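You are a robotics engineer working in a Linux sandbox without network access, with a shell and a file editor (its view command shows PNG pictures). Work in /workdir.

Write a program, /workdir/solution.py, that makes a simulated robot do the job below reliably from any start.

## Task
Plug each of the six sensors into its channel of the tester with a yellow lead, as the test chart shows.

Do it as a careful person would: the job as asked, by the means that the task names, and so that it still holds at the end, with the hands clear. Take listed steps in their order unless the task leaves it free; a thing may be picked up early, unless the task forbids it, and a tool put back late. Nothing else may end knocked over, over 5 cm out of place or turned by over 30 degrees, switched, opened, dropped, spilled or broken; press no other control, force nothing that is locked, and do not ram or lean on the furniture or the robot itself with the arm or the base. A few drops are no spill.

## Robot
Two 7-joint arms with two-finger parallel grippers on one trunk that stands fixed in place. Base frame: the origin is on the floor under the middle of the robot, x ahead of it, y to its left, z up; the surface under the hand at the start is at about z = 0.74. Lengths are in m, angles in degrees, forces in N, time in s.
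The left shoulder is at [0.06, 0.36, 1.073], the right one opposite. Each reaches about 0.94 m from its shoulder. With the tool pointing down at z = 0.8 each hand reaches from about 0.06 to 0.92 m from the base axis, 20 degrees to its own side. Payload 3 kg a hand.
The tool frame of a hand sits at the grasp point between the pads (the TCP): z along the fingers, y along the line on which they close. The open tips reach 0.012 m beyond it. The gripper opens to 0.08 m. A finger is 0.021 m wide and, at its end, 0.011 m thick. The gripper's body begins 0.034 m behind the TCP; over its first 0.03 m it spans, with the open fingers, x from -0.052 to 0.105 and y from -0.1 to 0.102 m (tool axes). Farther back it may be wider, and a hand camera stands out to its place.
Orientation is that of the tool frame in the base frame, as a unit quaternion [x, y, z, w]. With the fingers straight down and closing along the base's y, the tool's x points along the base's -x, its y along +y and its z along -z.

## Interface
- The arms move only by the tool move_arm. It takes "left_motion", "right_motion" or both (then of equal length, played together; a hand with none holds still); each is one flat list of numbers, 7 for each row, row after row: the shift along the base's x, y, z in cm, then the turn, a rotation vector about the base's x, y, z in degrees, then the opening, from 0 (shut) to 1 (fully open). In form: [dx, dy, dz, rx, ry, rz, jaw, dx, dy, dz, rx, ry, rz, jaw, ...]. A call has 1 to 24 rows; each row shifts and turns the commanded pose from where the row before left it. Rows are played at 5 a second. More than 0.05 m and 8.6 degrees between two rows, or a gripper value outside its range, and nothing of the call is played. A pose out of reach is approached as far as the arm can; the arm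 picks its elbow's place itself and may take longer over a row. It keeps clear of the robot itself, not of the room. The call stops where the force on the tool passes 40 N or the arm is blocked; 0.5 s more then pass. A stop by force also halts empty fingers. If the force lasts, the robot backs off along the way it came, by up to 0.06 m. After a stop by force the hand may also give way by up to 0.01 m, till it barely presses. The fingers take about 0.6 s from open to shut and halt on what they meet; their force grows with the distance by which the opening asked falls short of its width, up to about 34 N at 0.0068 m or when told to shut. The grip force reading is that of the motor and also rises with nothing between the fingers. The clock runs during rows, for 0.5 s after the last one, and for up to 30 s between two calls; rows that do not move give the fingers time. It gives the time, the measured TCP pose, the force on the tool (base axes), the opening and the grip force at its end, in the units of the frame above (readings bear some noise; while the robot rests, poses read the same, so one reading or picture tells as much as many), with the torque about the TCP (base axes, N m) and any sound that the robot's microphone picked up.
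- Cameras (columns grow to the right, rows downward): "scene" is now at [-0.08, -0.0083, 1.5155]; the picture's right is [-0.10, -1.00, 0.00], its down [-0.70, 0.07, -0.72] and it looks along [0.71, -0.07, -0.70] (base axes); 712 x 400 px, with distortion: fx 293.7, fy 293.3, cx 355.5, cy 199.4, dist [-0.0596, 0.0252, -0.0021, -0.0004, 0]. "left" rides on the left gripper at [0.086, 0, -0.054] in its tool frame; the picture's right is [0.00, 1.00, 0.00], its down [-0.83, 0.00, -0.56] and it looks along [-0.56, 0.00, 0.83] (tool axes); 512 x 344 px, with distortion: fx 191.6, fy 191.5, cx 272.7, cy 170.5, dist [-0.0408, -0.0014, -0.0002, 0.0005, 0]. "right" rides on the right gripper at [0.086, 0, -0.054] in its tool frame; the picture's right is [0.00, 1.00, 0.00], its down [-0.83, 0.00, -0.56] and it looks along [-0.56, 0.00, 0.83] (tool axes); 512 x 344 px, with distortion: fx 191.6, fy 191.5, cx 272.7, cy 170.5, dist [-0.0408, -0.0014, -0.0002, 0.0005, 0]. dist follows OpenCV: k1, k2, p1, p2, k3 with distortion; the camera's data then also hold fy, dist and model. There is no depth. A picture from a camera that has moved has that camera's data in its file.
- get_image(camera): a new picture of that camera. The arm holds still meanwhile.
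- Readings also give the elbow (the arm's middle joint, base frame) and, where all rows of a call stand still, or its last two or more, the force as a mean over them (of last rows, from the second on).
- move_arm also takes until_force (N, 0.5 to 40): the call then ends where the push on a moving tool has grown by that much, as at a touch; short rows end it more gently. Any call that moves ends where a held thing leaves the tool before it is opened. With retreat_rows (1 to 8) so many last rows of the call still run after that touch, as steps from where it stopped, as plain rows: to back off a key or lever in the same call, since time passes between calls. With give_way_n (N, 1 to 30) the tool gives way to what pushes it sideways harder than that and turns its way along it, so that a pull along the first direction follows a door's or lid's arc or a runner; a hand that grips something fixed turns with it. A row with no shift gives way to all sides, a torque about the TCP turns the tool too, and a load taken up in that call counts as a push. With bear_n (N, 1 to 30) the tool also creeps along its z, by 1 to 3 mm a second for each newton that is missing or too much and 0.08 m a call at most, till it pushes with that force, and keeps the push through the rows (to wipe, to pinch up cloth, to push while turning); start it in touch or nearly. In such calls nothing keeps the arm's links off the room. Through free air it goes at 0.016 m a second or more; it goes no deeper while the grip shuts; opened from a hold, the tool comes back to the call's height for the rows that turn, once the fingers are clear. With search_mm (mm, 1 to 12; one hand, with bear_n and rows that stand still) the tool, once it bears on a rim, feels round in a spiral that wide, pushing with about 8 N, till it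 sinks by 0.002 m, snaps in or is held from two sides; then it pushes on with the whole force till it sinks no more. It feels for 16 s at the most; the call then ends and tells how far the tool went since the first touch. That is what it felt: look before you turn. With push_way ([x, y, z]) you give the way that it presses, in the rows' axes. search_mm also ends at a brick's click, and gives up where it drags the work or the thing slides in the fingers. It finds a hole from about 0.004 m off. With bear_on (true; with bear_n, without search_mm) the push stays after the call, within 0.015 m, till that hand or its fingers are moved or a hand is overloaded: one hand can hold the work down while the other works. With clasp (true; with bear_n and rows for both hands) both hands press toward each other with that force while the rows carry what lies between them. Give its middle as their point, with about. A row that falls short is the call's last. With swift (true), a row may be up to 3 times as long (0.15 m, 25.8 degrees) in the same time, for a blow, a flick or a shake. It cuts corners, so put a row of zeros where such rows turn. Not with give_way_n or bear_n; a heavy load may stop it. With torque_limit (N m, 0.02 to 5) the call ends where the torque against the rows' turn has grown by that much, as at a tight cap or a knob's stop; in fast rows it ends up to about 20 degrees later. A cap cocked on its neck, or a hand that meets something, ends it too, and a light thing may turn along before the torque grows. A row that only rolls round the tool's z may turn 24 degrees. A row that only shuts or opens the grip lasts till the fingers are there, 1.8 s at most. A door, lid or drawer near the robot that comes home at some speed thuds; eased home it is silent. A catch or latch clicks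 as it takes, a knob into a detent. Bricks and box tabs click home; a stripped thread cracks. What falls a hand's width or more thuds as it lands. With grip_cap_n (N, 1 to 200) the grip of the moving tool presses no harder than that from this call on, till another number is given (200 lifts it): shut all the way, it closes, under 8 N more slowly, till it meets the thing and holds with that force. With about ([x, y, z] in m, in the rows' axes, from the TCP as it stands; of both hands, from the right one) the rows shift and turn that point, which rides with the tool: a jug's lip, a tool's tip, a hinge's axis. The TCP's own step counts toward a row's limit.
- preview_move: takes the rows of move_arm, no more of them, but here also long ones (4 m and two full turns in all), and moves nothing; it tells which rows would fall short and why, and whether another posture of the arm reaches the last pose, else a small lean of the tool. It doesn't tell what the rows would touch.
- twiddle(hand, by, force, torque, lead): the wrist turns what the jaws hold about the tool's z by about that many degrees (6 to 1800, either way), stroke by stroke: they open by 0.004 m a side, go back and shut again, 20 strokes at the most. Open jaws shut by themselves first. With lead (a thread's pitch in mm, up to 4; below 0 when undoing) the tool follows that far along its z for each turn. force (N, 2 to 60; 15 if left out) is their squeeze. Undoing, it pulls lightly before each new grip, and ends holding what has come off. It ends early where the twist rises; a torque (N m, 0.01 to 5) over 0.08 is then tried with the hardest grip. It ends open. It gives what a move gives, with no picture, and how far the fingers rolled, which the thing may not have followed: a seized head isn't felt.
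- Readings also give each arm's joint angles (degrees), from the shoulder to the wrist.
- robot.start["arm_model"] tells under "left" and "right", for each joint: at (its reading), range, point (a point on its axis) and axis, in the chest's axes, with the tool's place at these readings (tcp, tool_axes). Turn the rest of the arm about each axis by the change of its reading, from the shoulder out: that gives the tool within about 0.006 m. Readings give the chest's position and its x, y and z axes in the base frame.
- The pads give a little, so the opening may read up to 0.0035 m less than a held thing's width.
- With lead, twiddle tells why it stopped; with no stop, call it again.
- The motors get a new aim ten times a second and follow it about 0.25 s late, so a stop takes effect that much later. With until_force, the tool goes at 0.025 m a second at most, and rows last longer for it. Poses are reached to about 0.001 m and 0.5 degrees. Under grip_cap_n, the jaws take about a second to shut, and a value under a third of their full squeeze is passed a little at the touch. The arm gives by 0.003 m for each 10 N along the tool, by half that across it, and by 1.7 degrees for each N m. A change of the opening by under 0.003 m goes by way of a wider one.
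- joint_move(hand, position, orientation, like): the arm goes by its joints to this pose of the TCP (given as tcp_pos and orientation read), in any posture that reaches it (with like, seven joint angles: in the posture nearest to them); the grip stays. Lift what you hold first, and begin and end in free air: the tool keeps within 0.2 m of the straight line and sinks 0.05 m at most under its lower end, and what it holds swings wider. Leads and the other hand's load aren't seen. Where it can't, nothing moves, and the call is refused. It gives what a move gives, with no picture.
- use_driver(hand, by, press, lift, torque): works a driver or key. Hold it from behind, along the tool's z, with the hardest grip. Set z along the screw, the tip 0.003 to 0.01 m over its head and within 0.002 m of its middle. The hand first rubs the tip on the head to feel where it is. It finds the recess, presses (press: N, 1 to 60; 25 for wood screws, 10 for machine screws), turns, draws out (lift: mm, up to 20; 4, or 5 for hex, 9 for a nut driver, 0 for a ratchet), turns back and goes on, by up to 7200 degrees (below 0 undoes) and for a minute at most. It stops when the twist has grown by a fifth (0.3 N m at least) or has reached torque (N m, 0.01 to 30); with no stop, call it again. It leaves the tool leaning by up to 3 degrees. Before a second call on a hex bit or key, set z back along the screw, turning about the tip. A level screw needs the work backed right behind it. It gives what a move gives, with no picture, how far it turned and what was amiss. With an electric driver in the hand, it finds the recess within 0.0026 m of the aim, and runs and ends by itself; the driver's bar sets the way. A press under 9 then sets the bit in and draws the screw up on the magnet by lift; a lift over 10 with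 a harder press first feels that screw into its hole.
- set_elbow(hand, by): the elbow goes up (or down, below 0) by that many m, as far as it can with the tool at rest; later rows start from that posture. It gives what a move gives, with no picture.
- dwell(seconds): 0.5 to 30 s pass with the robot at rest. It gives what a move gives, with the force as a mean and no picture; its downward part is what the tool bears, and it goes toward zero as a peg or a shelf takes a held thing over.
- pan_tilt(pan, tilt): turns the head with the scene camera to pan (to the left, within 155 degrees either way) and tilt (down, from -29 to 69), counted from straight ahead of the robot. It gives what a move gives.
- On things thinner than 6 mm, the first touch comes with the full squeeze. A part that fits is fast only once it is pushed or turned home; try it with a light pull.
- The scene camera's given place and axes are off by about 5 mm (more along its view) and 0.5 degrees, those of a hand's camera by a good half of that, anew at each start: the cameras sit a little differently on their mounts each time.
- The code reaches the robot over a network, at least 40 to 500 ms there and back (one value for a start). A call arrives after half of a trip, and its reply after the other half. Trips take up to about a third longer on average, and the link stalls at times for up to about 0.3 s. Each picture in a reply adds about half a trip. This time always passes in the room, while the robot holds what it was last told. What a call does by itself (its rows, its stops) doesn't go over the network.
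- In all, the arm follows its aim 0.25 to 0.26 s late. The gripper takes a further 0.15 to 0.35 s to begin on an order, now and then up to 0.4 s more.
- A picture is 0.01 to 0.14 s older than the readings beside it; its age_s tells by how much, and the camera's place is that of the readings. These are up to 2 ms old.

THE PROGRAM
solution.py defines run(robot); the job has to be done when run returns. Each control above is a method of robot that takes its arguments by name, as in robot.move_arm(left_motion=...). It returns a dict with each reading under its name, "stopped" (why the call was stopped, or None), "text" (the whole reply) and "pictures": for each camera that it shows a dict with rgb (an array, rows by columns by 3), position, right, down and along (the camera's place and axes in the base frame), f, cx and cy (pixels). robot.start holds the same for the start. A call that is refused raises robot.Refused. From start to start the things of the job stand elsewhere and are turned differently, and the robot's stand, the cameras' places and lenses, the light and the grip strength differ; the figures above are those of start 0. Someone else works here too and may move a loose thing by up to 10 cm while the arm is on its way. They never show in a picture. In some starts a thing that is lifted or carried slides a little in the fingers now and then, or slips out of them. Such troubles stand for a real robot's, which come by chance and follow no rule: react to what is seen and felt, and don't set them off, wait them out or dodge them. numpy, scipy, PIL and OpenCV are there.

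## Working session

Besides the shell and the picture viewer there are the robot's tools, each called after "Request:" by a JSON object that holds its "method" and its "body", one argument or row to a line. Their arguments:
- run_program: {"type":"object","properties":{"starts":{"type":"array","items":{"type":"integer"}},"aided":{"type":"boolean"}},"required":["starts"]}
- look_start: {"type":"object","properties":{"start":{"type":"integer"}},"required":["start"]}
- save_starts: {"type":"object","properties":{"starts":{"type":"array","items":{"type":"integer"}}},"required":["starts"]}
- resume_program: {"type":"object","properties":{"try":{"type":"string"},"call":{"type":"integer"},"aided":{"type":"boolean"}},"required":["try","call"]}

Start 0 reads:
time: 0.0
left_tcp_pos: [0.5108, 0.2419, 1.0595]
left_orientation: [0.0, 1.0, 0.0, 0.0]
left_force: [-0.6, -0.4, 0.0]
left_ft_torque: [0.0, -0.01, -0.01]
left_gripper_width: 0.0799
left_finger_force: 0.0
left_joint angles: [6.2, -13.3, 8.2, 135.0, 2.2, 58.1, 13.0]
left_elbow: [0.0678, 0.348, 1.3981]
right_tcp_pos: [0.5681, -0.199, 1.0849]
right_orientation: [0.0, 1.0, 0.0, 0.0]
right_force: [0.2, -0.5, 0.4]
right_ft_torque: [0.02, -0.02, 0.03]
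right_gripper_width: 0.0801
right_finger_force: 0.1
right_joint angles: [12.8, -3.1, 4.7, 120.1, 0.3, 63.0, 17.4]
right_elbow: [0.122, -0.3407, 1.3924]
chest position: [0.0, -0.0001, 1.0728]
chest axes: [[1.0, 0.0, 0.0], [0.0, 1.0, 0.0], [0.0, 0.0, 1.0]]
head pan, tilt: [-5.6, 44.3]
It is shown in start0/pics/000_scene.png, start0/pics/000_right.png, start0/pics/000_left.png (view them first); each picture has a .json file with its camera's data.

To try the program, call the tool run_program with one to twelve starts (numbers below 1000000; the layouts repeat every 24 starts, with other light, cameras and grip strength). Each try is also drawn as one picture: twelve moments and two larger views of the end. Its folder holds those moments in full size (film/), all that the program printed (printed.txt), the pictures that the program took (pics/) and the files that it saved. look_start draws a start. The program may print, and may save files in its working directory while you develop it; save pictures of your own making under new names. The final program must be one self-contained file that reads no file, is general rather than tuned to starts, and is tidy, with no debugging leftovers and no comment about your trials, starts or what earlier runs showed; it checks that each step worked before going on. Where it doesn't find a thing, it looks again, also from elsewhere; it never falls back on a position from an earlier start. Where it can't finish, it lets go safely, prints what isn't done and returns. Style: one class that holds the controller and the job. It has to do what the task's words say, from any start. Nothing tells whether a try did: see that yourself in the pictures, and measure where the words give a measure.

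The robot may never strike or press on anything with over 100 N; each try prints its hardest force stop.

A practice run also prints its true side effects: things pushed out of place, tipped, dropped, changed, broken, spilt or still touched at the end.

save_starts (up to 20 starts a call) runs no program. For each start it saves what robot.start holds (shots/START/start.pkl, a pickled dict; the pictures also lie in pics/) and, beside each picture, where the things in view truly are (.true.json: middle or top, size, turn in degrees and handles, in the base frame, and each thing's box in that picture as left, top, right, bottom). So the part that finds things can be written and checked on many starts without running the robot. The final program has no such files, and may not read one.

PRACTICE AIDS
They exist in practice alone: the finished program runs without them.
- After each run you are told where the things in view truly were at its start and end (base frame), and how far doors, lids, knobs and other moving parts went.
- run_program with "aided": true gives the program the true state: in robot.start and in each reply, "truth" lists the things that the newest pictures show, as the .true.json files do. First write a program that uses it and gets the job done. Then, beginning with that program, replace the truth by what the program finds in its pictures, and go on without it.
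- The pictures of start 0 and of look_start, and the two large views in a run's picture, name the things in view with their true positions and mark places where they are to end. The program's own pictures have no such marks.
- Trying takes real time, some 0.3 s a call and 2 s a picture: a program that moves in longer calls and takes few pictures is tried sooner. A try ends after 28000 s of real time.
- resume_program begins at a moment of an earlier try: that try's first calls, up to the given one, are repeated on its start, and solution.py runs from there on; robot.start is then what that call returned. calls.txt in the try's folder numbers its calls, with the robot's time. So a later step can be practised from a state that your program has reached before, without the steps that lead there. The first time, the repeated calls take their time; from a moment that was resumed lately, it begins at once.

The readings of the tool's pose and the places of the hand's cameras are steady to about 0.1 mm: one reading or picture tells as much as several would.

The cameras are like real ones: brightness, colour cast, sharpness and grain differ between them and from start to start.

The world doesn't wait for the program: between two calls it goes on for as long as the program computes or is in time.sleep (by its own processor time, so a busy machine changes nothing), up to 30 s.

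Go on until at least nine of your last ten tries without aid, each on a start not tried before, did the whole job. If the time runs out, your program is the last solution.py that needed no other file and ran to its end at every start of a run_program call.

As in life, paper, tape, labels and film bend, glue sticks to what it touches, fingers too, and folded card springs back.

```bash
cd /workdir; ls -laR . | head -50; cat start0/pics/*.json; nproc; free -g; python3 -c "import cv2, scipy, numpy; print(cv2.__version__, scipy.__version__, numpy.__version__)"; pip list 2>/dev/null
```

```text
.:
total 16
drwxr-xr-x  4 agent agent 4096 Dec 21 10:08 .
drwxr-xr-x 22 root  root  4096 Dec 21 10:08 ..
drwxr-xr-x  2 agent agent 4096 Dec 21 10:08 pics
drwxr-xr-x  3 agent agent 4096 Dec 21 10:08 start0

./pics:
total 8
drwxr-xr-x 2 agent agent 4096 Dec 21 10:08 .
drwxr-xr-x 4 agent agent 4096 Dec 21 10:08 ..

./start0:
total 12
drwxr-xr-x 3 agent agent 4096 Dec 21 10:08 .
drwxr-xr-x 4 agent agent 4096 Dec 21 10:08 ..
drwxr-xr-x 2 agent agent 4096 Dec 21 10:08 pics

./start0/pics:
total 872
drwxr-xr-x 2 agent agent   4096 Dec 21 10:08 .
drwxr-xr-x 3 agent agent   4096 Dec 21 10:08 ..
-rw-r--r-- 1 agent agent    276 Jan  1  1970 000_left.json
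-rw-r--r-- 1 agent agent 241515 Jan  1  1970 000_left.png
-rw-r--r-- 1 agent agent    276 Jan  1  1970 000_right.json
-rw-r--r-- 1 agent agent 240968 Jan  1  1970 000_right.png
-rw-r--r-- 1 agent agent    278 Jan  1  1970 000_scene.json
-rw-r--r-- 1 agent agent 385115 Jan  1  1970 000_scene.png
{"position": [0.4251, 0.2409, 1.1141], "right": [-0.0002, 1.0, 0.0008], "down": [0.8268, -0.0002, 0.5625], "along": [0.5625, 0.0007, -0.8268], "f": 191.6, "cx": 272.7, "cy": 170.5, "fy": 191.5, "dist": [-0.0408, -0.0014, -0.0002, 0.0005, 0], "model": "radial", "age_s": 0.024}{"position": [0.4811, -0.1998, 1.1392], "right": [-0.0003, 1.0, 0.001], "down": [0.8268, -0.0003, 0.5624], "along": [0.5624, 0.0009, -0.8268], "f": 191.6, "cx": 272.7, "cy": 170.5, "fy": 191.5, "dist": [-0.0408, -0.0014, -0.0002, 0.0005, 0], "model": "radial", "age_s": 0.045}{"position": [-0.08, -0.0083, 1.5155], "right": [-0.098, -0.9952, 0.0], "down": [-0.6951, 0.0684, -0.7156], "along": [0.7122, -0.0701, -0.6985], "f": 293.7, "cx": 355.5, "cy": 199.4, "fy": 293.3, "dist": [-0.0596, 0.0252, -0.0021, -0.0004, 0], "model": "radial", "age_s": 0.018}2
               total        used        free      shared  buff/cache   available
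Mem:               3           0           3           0           0           3
Swap:              0           0           0
4.12.0 1.16.1 2.3.5
```

View /workdir/start0/pics/000_scene.png

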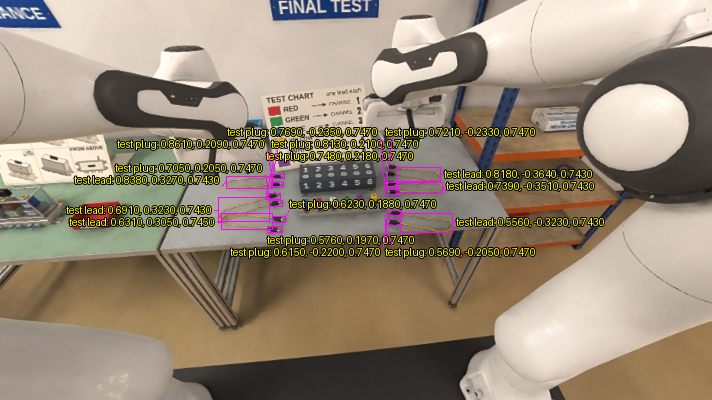

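View /workdir/start0/pics/000_right.png

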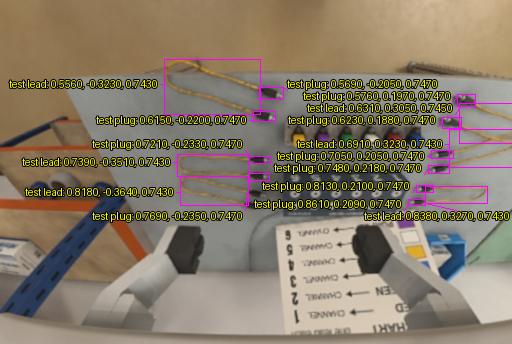

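View /workdir/start0/pics/000_left.png

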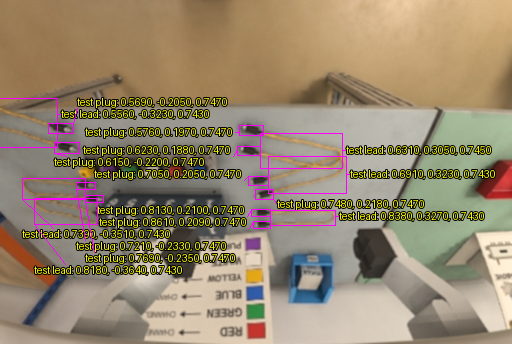

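Request:
{"method": "save_starts", "body": {
  "starts": [0,1,2,3,4,5,6,7,8,9,10,11]
}}

```text
shots/0: start.pkl, pics/000_scene.true.json, pics/000_right.true.json, pics/000_left.true.json
shots/1: start.pkl, pics/000_scene.true.json, pics/000_right.true.json, pics/000_left.true.json
shots/2: start.pkl, pics/000_scene.true.json, pics/000_right.true.json, pics/000_left.true.json
shots/3: start.pkl, pics/000_scene.true.json, pics/000_right.true.json, pics/000_left.true.json
shots/4: start.pkl, pics/000_scene.true.json, pics/000_right.true.json, pics/000_left.true.json
shots/5: start.pkl, pics/000_scene.true.json, pics/000_right.true.json, pics/000_left.true.json
shots/6: start.pkl, pics/000_scene.true.json, pics/000_right.true.json, pics/000_left.true.json
shots/7: start.pkl, pics/000_scene.true.json, pics/000_right.true.json, pics/000_left.true.json
shots/8: start.pkl, pics/000_scene.true.json, pics/000_right.true.json, pics/000_left.true.json
shots/9: start.pkl, pics/000_scene.true.json, pics/000_right.true.json, pics/000_left.true.json
shots/10: start.pkl, pics/000_scene.true.json, pics/000_right.true.json, pics/000_left.true.json
shots/11: start.pkl, pics/000_scene.true.json, pics/000_right.true.json, pics/000_left.true.json
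```

Request:
{"method": "look_start", "body": {
  "start": 1
}}

```text
time: 0.0
left_tcp_pos: [0.4514, 0.2468, 1.0272]
left_orientation: [0.0, 1.0, 0.0, 0.0]
left_force: [-0.2, 0.8, 0.5]
left_ft_torque: [0.0, 0.0, 0.0]
left_gripper_width: 0.08
left_finger_force: 0.1
left_joint angles: [8.0, -21.5, 8.0, 148.0, 3.7, 53.4, 13.3]
left_elbow: [0.0196, 0.357, 1.3987]
right_tcp_pos: [0.5307, -0.2088, 1.0531]
right_orientation: [0.0, 1.0, 0.0, 0.0]
right_force: [-0.5, -0.6, -0.1]
right_ft_torque: [-0.01, 0.04, 0.01]
right_gripper_width: 0.0799
right_finger_force: 0.0
right_joint angles: [12.1, -8.0, 5.5, 130.5, 0.9, 57.4, 17.1]
right_elbow: [0.0934, -0.3419, 1.3971]
chest position: [0.0, -0.0, 1.073]
chest axes: [[1.0, 0.0, 0.0], [0.0, 1.0, 0.0], [0.0, 0.0, 1.0]]
head pan, tilt: [1.5, 45.1]
pictures: runs/002_start1/pics/000_scene.png, runs/002_start1/pics/000_right.png, runs/002_start1/pics/000_left.png
```

```bash
cd /workdir; ls -R shots/0 runs; cat shots/0/pics/000_scene.true.json; echo; python3 -c "
import pickle
d=pickle.load(open('shots/0/start.pkl','rb'))
for k,v in d.items():
    if k=='pictures':
        for c,p in v.items(): print(c,{a:(b if a!='rgb' else b.shape) for a,b in p.items()})
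    else: print(k,repr(v))
"
```

```text
runs:
002_start1

runs/002_start1:
pics

runs/002_start1/pics:
000_left.json
000_left.png
000_right.json
000_right.png
000_scene.json
000_scene.png

shots/0:
pics
start.pkl

shots/0/pics:
000_left.json
000_left.png
000_left.true.json
000_right.json
000_right.png
000_right.true.json
000_scene.json
000_scene.png
000_scene.true.json
{"time_s": 0.0, "things": [{"name": "test lead", "centre": [0.631, 0.305, 0.745], "corners": [[0.628, 0.386, 0.745], [0.584, 0.218, 0.747], [0.631, 0.209, 0.747], [0.663, 0.376, 0.747]], "top_z": 0.747, "box": [221, 213, 272, 229]}, {"name": "test plug", "centre": [0.576, 0.197, 0.747], "size": [0.014, 0.014, 0.05], "yaw": -12.0, "tilt": 90, "foot_top_z": [0.74, 0.753], "box": [267, 226, 282, 232]}, {"name": "test plug", "centre": [0.623, 0.188, 0.747], "size": [0.014, 0.014, 0.05], "yaw": 3.0, "tilt": 90, "foot_top_z": [0.74, 0.753], "box": [272, 216, 285, 222]}, {"name": "test lead", "centre": [0.691, 0.323, 0.743], "corners": [[0.677, 0.401, 0.742], [0.645, 0.392, 0.742], [0.701, 0.227, 0.747], [0.741, 0.24, 0.747]], "top_z": 0.747, "box": [218, 197, 269, 221]}, {"name": "test plug", "centre": [0.705, 0.205, 0.747], "size": [0.014, 0.014, 0.05], "yaw": 115.0, "tilt": 90, "foot_top_z": [0.74, 0.753], "box": [269, 200, 282, 206]}, {"name": "test plug", "centre": [0.748, 0.218, 0.747], "size": [0.014, 0.014, 0.05], "yaw": 81.0, "tilt": 90, "foot_top_z": [0.74, 0.753], "box": [266, 193, 280, 199]}, {"name": "test lead", "centre": [0.838, 0.327, 0.743], "corners": [[0.852, 0.406, 0.742], [0.819, 0.406, 0.742], [0.813, 0.232, 0.747], [0.861, 0.232, 0.747]], "top_z": 0.747, "box": [226, 176, 272, 188]}, {"name": "test plug", "centre": [0.813, 0.21, 0.747], "size": [0.014, 0.014, 0.05], "yaw": 96.0, "tilt": 90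, "foot_top_z": [0.74, 0.753], "box": [271, 182, 283, 187]}, {"name": "test plug", "centre": [0.861, 0.209, 0.747], "size": [0.014, 0.014, 0.05], "yaw": 76.0, "tilt": 90, "foot_top_z": [0.74, 0.753], "box": [271, 174, 284, 178]}, {"name": "test lead", "centre": [0.556, -0.323, 0.743], "corners": [[0.562, -0.226, 0.747], [0.518, -0.39, 0.742], [0.549, -0.403, 0.742], [0.608, -0.241, 0.747]], "top_z": 0.747, "box": [400, 213, 452, 232]}, {"name": "test plug", "centre": [0.569, -0.205, 0.747], "size": [0.014, 0.014, 0.05], "yaw": -56.0, "tilt": 90, "foot_top_z": [0.74, 0.753], "box": [385, 219, 400, 225]}, {"name": "test plug", "centre": [0.615, -0.22, 0.747], "size": [0.014, 0.014, 0.05], "yaw": -95.0, "tilt": 90, "foot_top_z": [0.74, 0.753], "box": [387, 210, 401, 215]}, {"name": "test lead", "centre": [0.739, -0.351, 0.743], "corners": [[0.72, -0.256, 0.747], [0.72, -0.425, 0.742], [0.753, -0.43, 0.742], [0.768, -0.258, 0.747]], "top_z": 0.747, "box": [396, 182, 442, 193]}, {"name": "test plug", "centre": [0.721, -0.233, 0.747], "size": [0.014, 0.014, 0.05], "yaw": -87.0, "tilt": 90, "foot_top_z": [0.74, 0.753], "box": [385, 189, 399, 194]}, {"name": "test plug", "centre": [0.769, -0.235, 0.747], "size": [0.014, 0.014, 0.05], "yaw": -106.0, "tilt": 90, "foot_top_z": [0.74, 0.753], "box": [384, 182, 397, 186]}, {"name": "test lead", "centre": [0.818, -0.364, 0.743], "corners": [[0.822, -0.266, 0.747], [0.782, -0.431, 0.742], [0.813, -0.444, 0.742], [0.868, -0.28, 0.747]], "top_z": 0.747, "box": [396, 167, 440, 181]}]}
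stopped None
text 'time: 0.0\nleft_tcp_pos: [0.5108, 0.2419, 1.0595]\nleft_orientation: [0.0, 1.0, 0.0, 0.0]\nleft_force: [-0.6, -0.4, 0.0]\nleft_ft_torque: [0.0, -0.01, -0.01]\nleft_gripper_width: 0.0799\nleft_finger_force: 0.0\nleft_joint angles: [6.2, -13.3, 8.2, 135.0, 2.2, 58.1, 13.0]\nleft_elbow: [0.0678, 0.348, 1.3981]\nright_tcp_pos: [0.5681, -0.199, 1.0849]\nright_orientation: [0.0, 1.0, 0.0, 0.0]\nright_force: [0.2, -0.5, 0.4]\nright_ft_torque: [0.02, -0.02, 0.03]\nright_gripper_width: 0.0801\nright_finger_force: 0.1\nright_joint angles: [12.8, -3.1, 4.7, 120.1, 0.3, 63.0, 17.4]\nright_elbow: [0.122, -0.3407, 1.3924]\nchest position: [0.0, -0.0001, 1.0728]\nchest axes: [[1.0, 0.0, 0.0], [0.0, 1.0, 0.0], [0.0, 0.0, 1.0]]\nhead pan, tilt: [-5.6, 44.3]'
time 0.0
left_tcp_pos [0.5108, 0.2419, 1.0595]
left_orientation [0.0, 1.0, 0.0, 0.0]
left_force [-0.6, -0.4, 0.0]
left_ft_torque [0.0, -0.01, -0.01]
left_gripper_width 0.0799
left_finger_force 0.0
left_joint angles [6.2, -13.3, 8.2, 135.0, 2.2, 58.1, 13.0]
left_elbow [0.0678, 0.348, 1.3981]
right_tcp_pos [0.5681, -0.199, 1.0849]
right_orientation [0.0, 1.0, 0.0, 0.0]
right_force [0.2, -0.5, 0.4]
right_ft_torque [0.02, -0.02, 0.03]
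right_gripper_width 0.0801
right_finger_force 0.1
right_joint angles [12.8, -3.1, 4.7, 120.1, 0.3, 63.0, 17.4]
right_elbow [0.122, -0.3407, 1.3924]
chest position [0.0, -0.0001, 1.0728]
chest axes [[1.0, 0.0, 0.0], [0.0, 1.0, 0.0], [0.0, 0.0, 1.0]]
head pan, tilt [-5.6, 44.3]
scene {'position': array([-0.08  , -0.0083,  1.5155]), 'right': array([-0.098 , -0.9952,  0.    ]), 'down': array([-0.6951,  0.0684, -0.7156]), 'along': array([ 0.7122, -0.0701, -0.6985]), 'f': 293.7, 'cx': 355.5, 'cy': 199.4, 'fy': 293.3, 'dist': array([-0.0596,  0.0252, -0.0021, -0.0004,  0.    ]), 'model': 'radial', 'age_s': 0.018, 'rgb': (400, 712, 3)}
right {'position': array([ 0.4811, -0.1998,  1.1392]), 'right': array([-3.e-04,  1.e+00,  1.e-03]), 'down': array([ 8.268e-01, -3.000e-04,  5.624e-01]), 'along': array([ 0.5624,  0.0009, -0.8268]), 'f': 191.6, 'cx': 272.7, 'cy': 170.5, 'fy': 191.5, 'dist': array([-0.0408, -0.0014, -0.0002,  0.0005,  0.    ]), 'model': 'radial', 'age_s': 0.045, 'rgb': (344, 512, 3)}
left {'position': array([0.4251, 0.2409, 1.1141]), 'right': array([-2.e-04,  1.e+00,  8.e-04]), 'down': array([ 8.268e-01, -2.000e-04,  5.625e-01]), 'along': array([ 5.625e-01,  7.000e-04, -8.268e-01]), 'f': 191.6, 'cx': 272.7, 'cy': 170.5, 'fy': 191.5, 'dist': array([-0.0408, -0.0014, -0.0002,  0.0005,  0.    ]), 'model': 'radial', 'age_s': 0.024, 'rgb': (344, 512, 3)}
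arm_model {'left': {'at': [6.21, -13.3, 8.15, 135.05, 2.2, 58.15, 12.99], 'range': [[-164.0, 164.0], [-99.0, 99.0], [-164.0, 164.0], [6.0, 174.0], [-164.0, 164.0], [-33.0, 179.0], [-209.0, 119.0]], 'point': [[0.06, 0.36, 0.0], [0.06, 0.36, 0.0], [-0.0123, 0.3679, 0.3075], [0.0655, 0.3476, 0.3263], [0.425, 0.2615, 0.1937], [0.425, 0.2615, 0.1937], [0.5107, 0.2417, 0.0867]], 'axis': [[0.0, 0.0, -1.0], [0.1082, 0.9941, 0.0], [0.2288, -0.0249, -0.9732], [0.2443, 0.9692, 0.0326], [-0.8277, 0.1909, 0.5277], [0.2247, 0.9744, 0.0001], [0.0, -0.0001, 1.0]], 'slides': [False, False, False, False, False, False, False], 'tcp': [0.5107, 0.2417, -0.0133], 'tool_axes': [[-1.0, 0.0, 0.0], [0.0, 1.0, 0.0001], [0.0, 0.0001, -1.0]]}, 'right': {'at': [12.77, -3.1, 4.72, 120.11, 0.29, 62.98, 17.35], 'range': [[-164.0, 164.0], [-99.0, 99.0], [-164.0, 164.0], [6.0, 174.0], [-164.0, 164.0], [-33.0, 179.0], [-209.0, 119.0]], 'point': [[0.06, -0.36, 0.0], [0.06, -0.36, 0.0], [0.0433, -0.3638, 0.3155], [0.1219, -0.339, 0.32], [0.484, -0.2254, 0.219], [0.484, -0.2254, 0.219], [0.568, -0.1991, 0.112]], 'axis': [[0.0, 0.0, 1.0], [-0.2211, 0.9753, 0.0], [-0.0528, -0.012, 0.9985], [-0.3005, 0.9538, -0.0045], [0.8503, 0.2658, -0.4543], [-0.2984, 0.9545, 0.0], [0.0, 0.0, -1.0]], 'slides': [False, False, False, False, False, False, False], 'tcp': [0.568, -0.1991, 0.012], 'tool_axes': [[-1.0, -0.0001, 0.0], [-0.0001, 1.0, 0.0], [0.0, 0.0, -1.0]]}}
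```

```bash
cd /workdir; mkdir -p v; python3 -c "
import cv2
for c in ['scene','left','right']:
    im=cv2.imread(f'shots/0/pics/000_{c}.png')
    if c=='scene':
        cv2.imwrite('v/s.png',cv2.resize(im[70:270,190:490],None,fx=5,fy=5,interpolation=cv2.INTER_CUBIC))
    else:
        cv2.imwrite(f'v/{c}.png',cv2.resize(im,None,fx=3,fy=3,interpolation=cv2.INTER_CUBIC))
"
```

```text
(no output)
```

View /workdir/v/s.png

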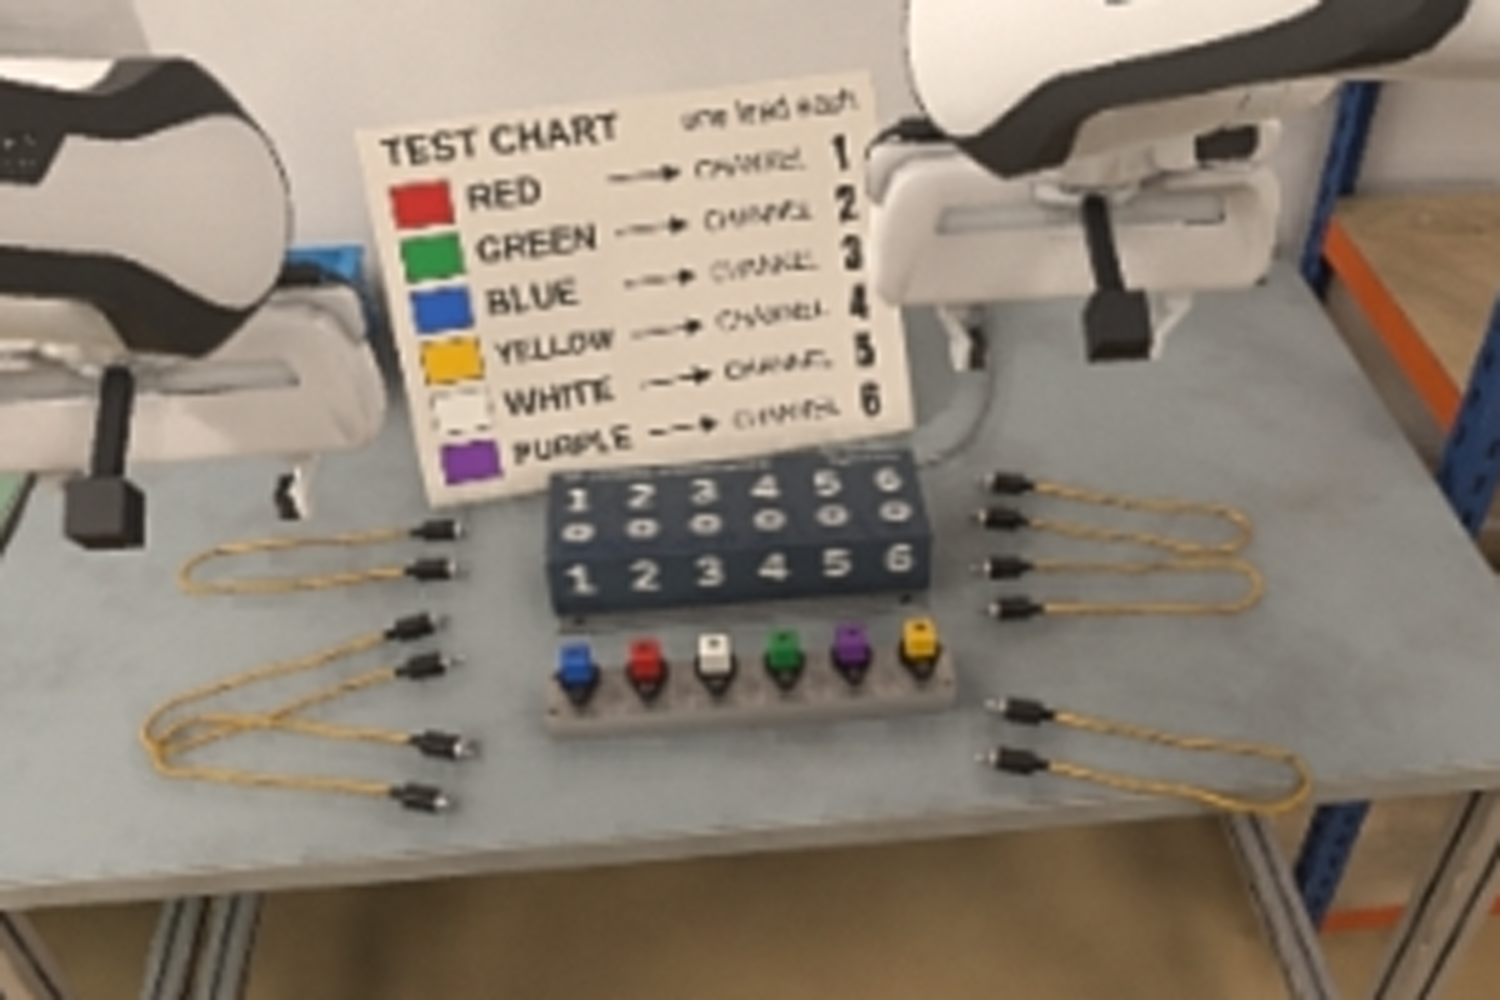

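View /workdir/v/right.png

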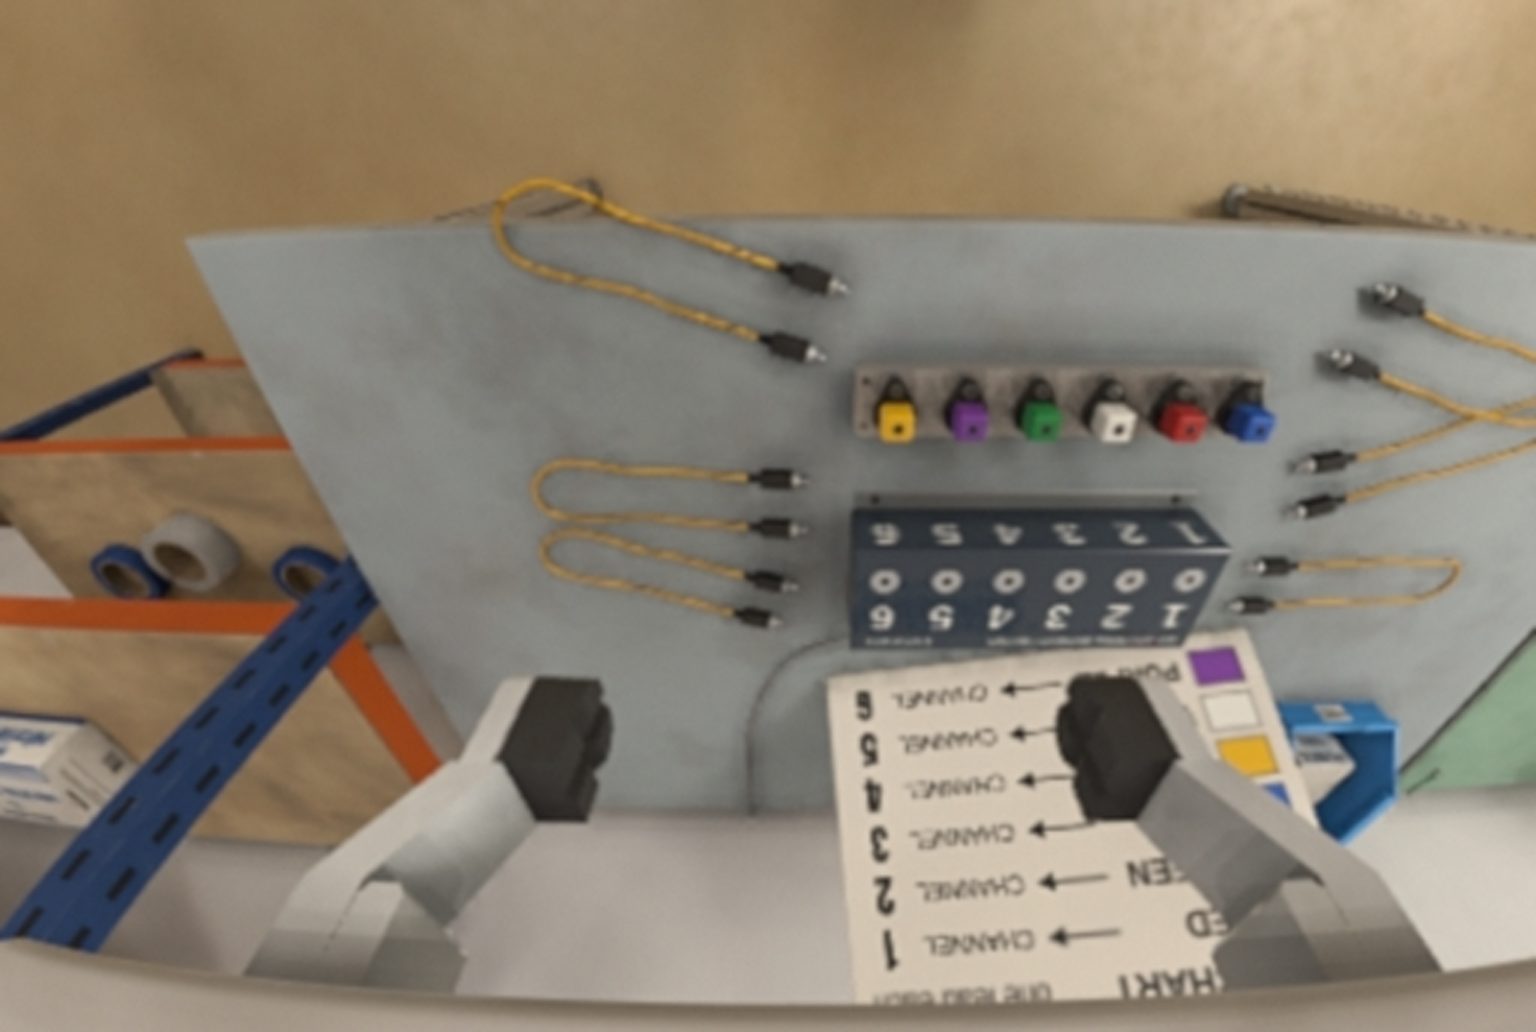

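Request:
{"method": "save_starts", "body": {
  "starts": [12,13,14,15,16,17,18,19,20,21,22,23]
}}

```text
shots/12: start.pkl, pics/000_scene.true.json, pics/000_right.true.json, pics/000_left.true.json
shots/13: start.pkl, pics/000_scene.true.json, pics/000_right.true.json, pics/000_left.true.json
shots/14: start.pkl, pics/000_scene.true.json, pics/000_right.true.json, pics/000_left.true.json
shots/15: start.pkl, pics/000_scene.true.json, pics/000_right.true.json, pics/000_left.true.json
shots/16: start.pkl, pics/000_scene.true.json, pics/000_right.true.json, pics/000_left.true.json
shots/17: start.pkl, pics/000_scene.true.json, pics/000_right.true.json, pics/000_left.true.json
shots/18: start.pkl, pics/000_scene.true.json, pics/000_right.true.json, pics/000_left.true.json
shots/19: start.pkl, pics/000_scene.true.json, pics/000_right.true.json, pics/000_left.true.json
shots/20: start.pkl, pics/000_scene.true.json, pics/000_right.true.json, pics/000_left.true.json
shots/21: start.pkl, pics/000_scene.true.json, pics/000_right.true.json, pics/000_left.true.json
shots/22: start.pkl, pics/000_scene.true.json, pics/000_right.true.json, pics/000_left.true.json
shots/23: start.pkl, pics/000_scene.true.json, pics/000_right.true.json, pics/000_left.true.json
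```

```bash
cd /workdir; python3 -c "
import cv2, numpy as np
for k in range(4):
    ims=[]
    for s in range(k*6,k*6+6):
        im=cv2.imread(f'shots/{s}/pics/000_scene.png')
        im=cv2.resize(im[50:290,176:536],None,fx=2.5,fy=2.5,interpolation=cv2.INTER_CUBIC)
        cv2.putText(im,str(s),(10,40),0,1.2,(0,0,255),2)
        ims.append(im)
    cv2.imwrite(f'v/m{k}.png',np.vstack([np.hstack(ims[i:i+2]) for i in (0,2,4)]))
"
```

```text
(no output)
```

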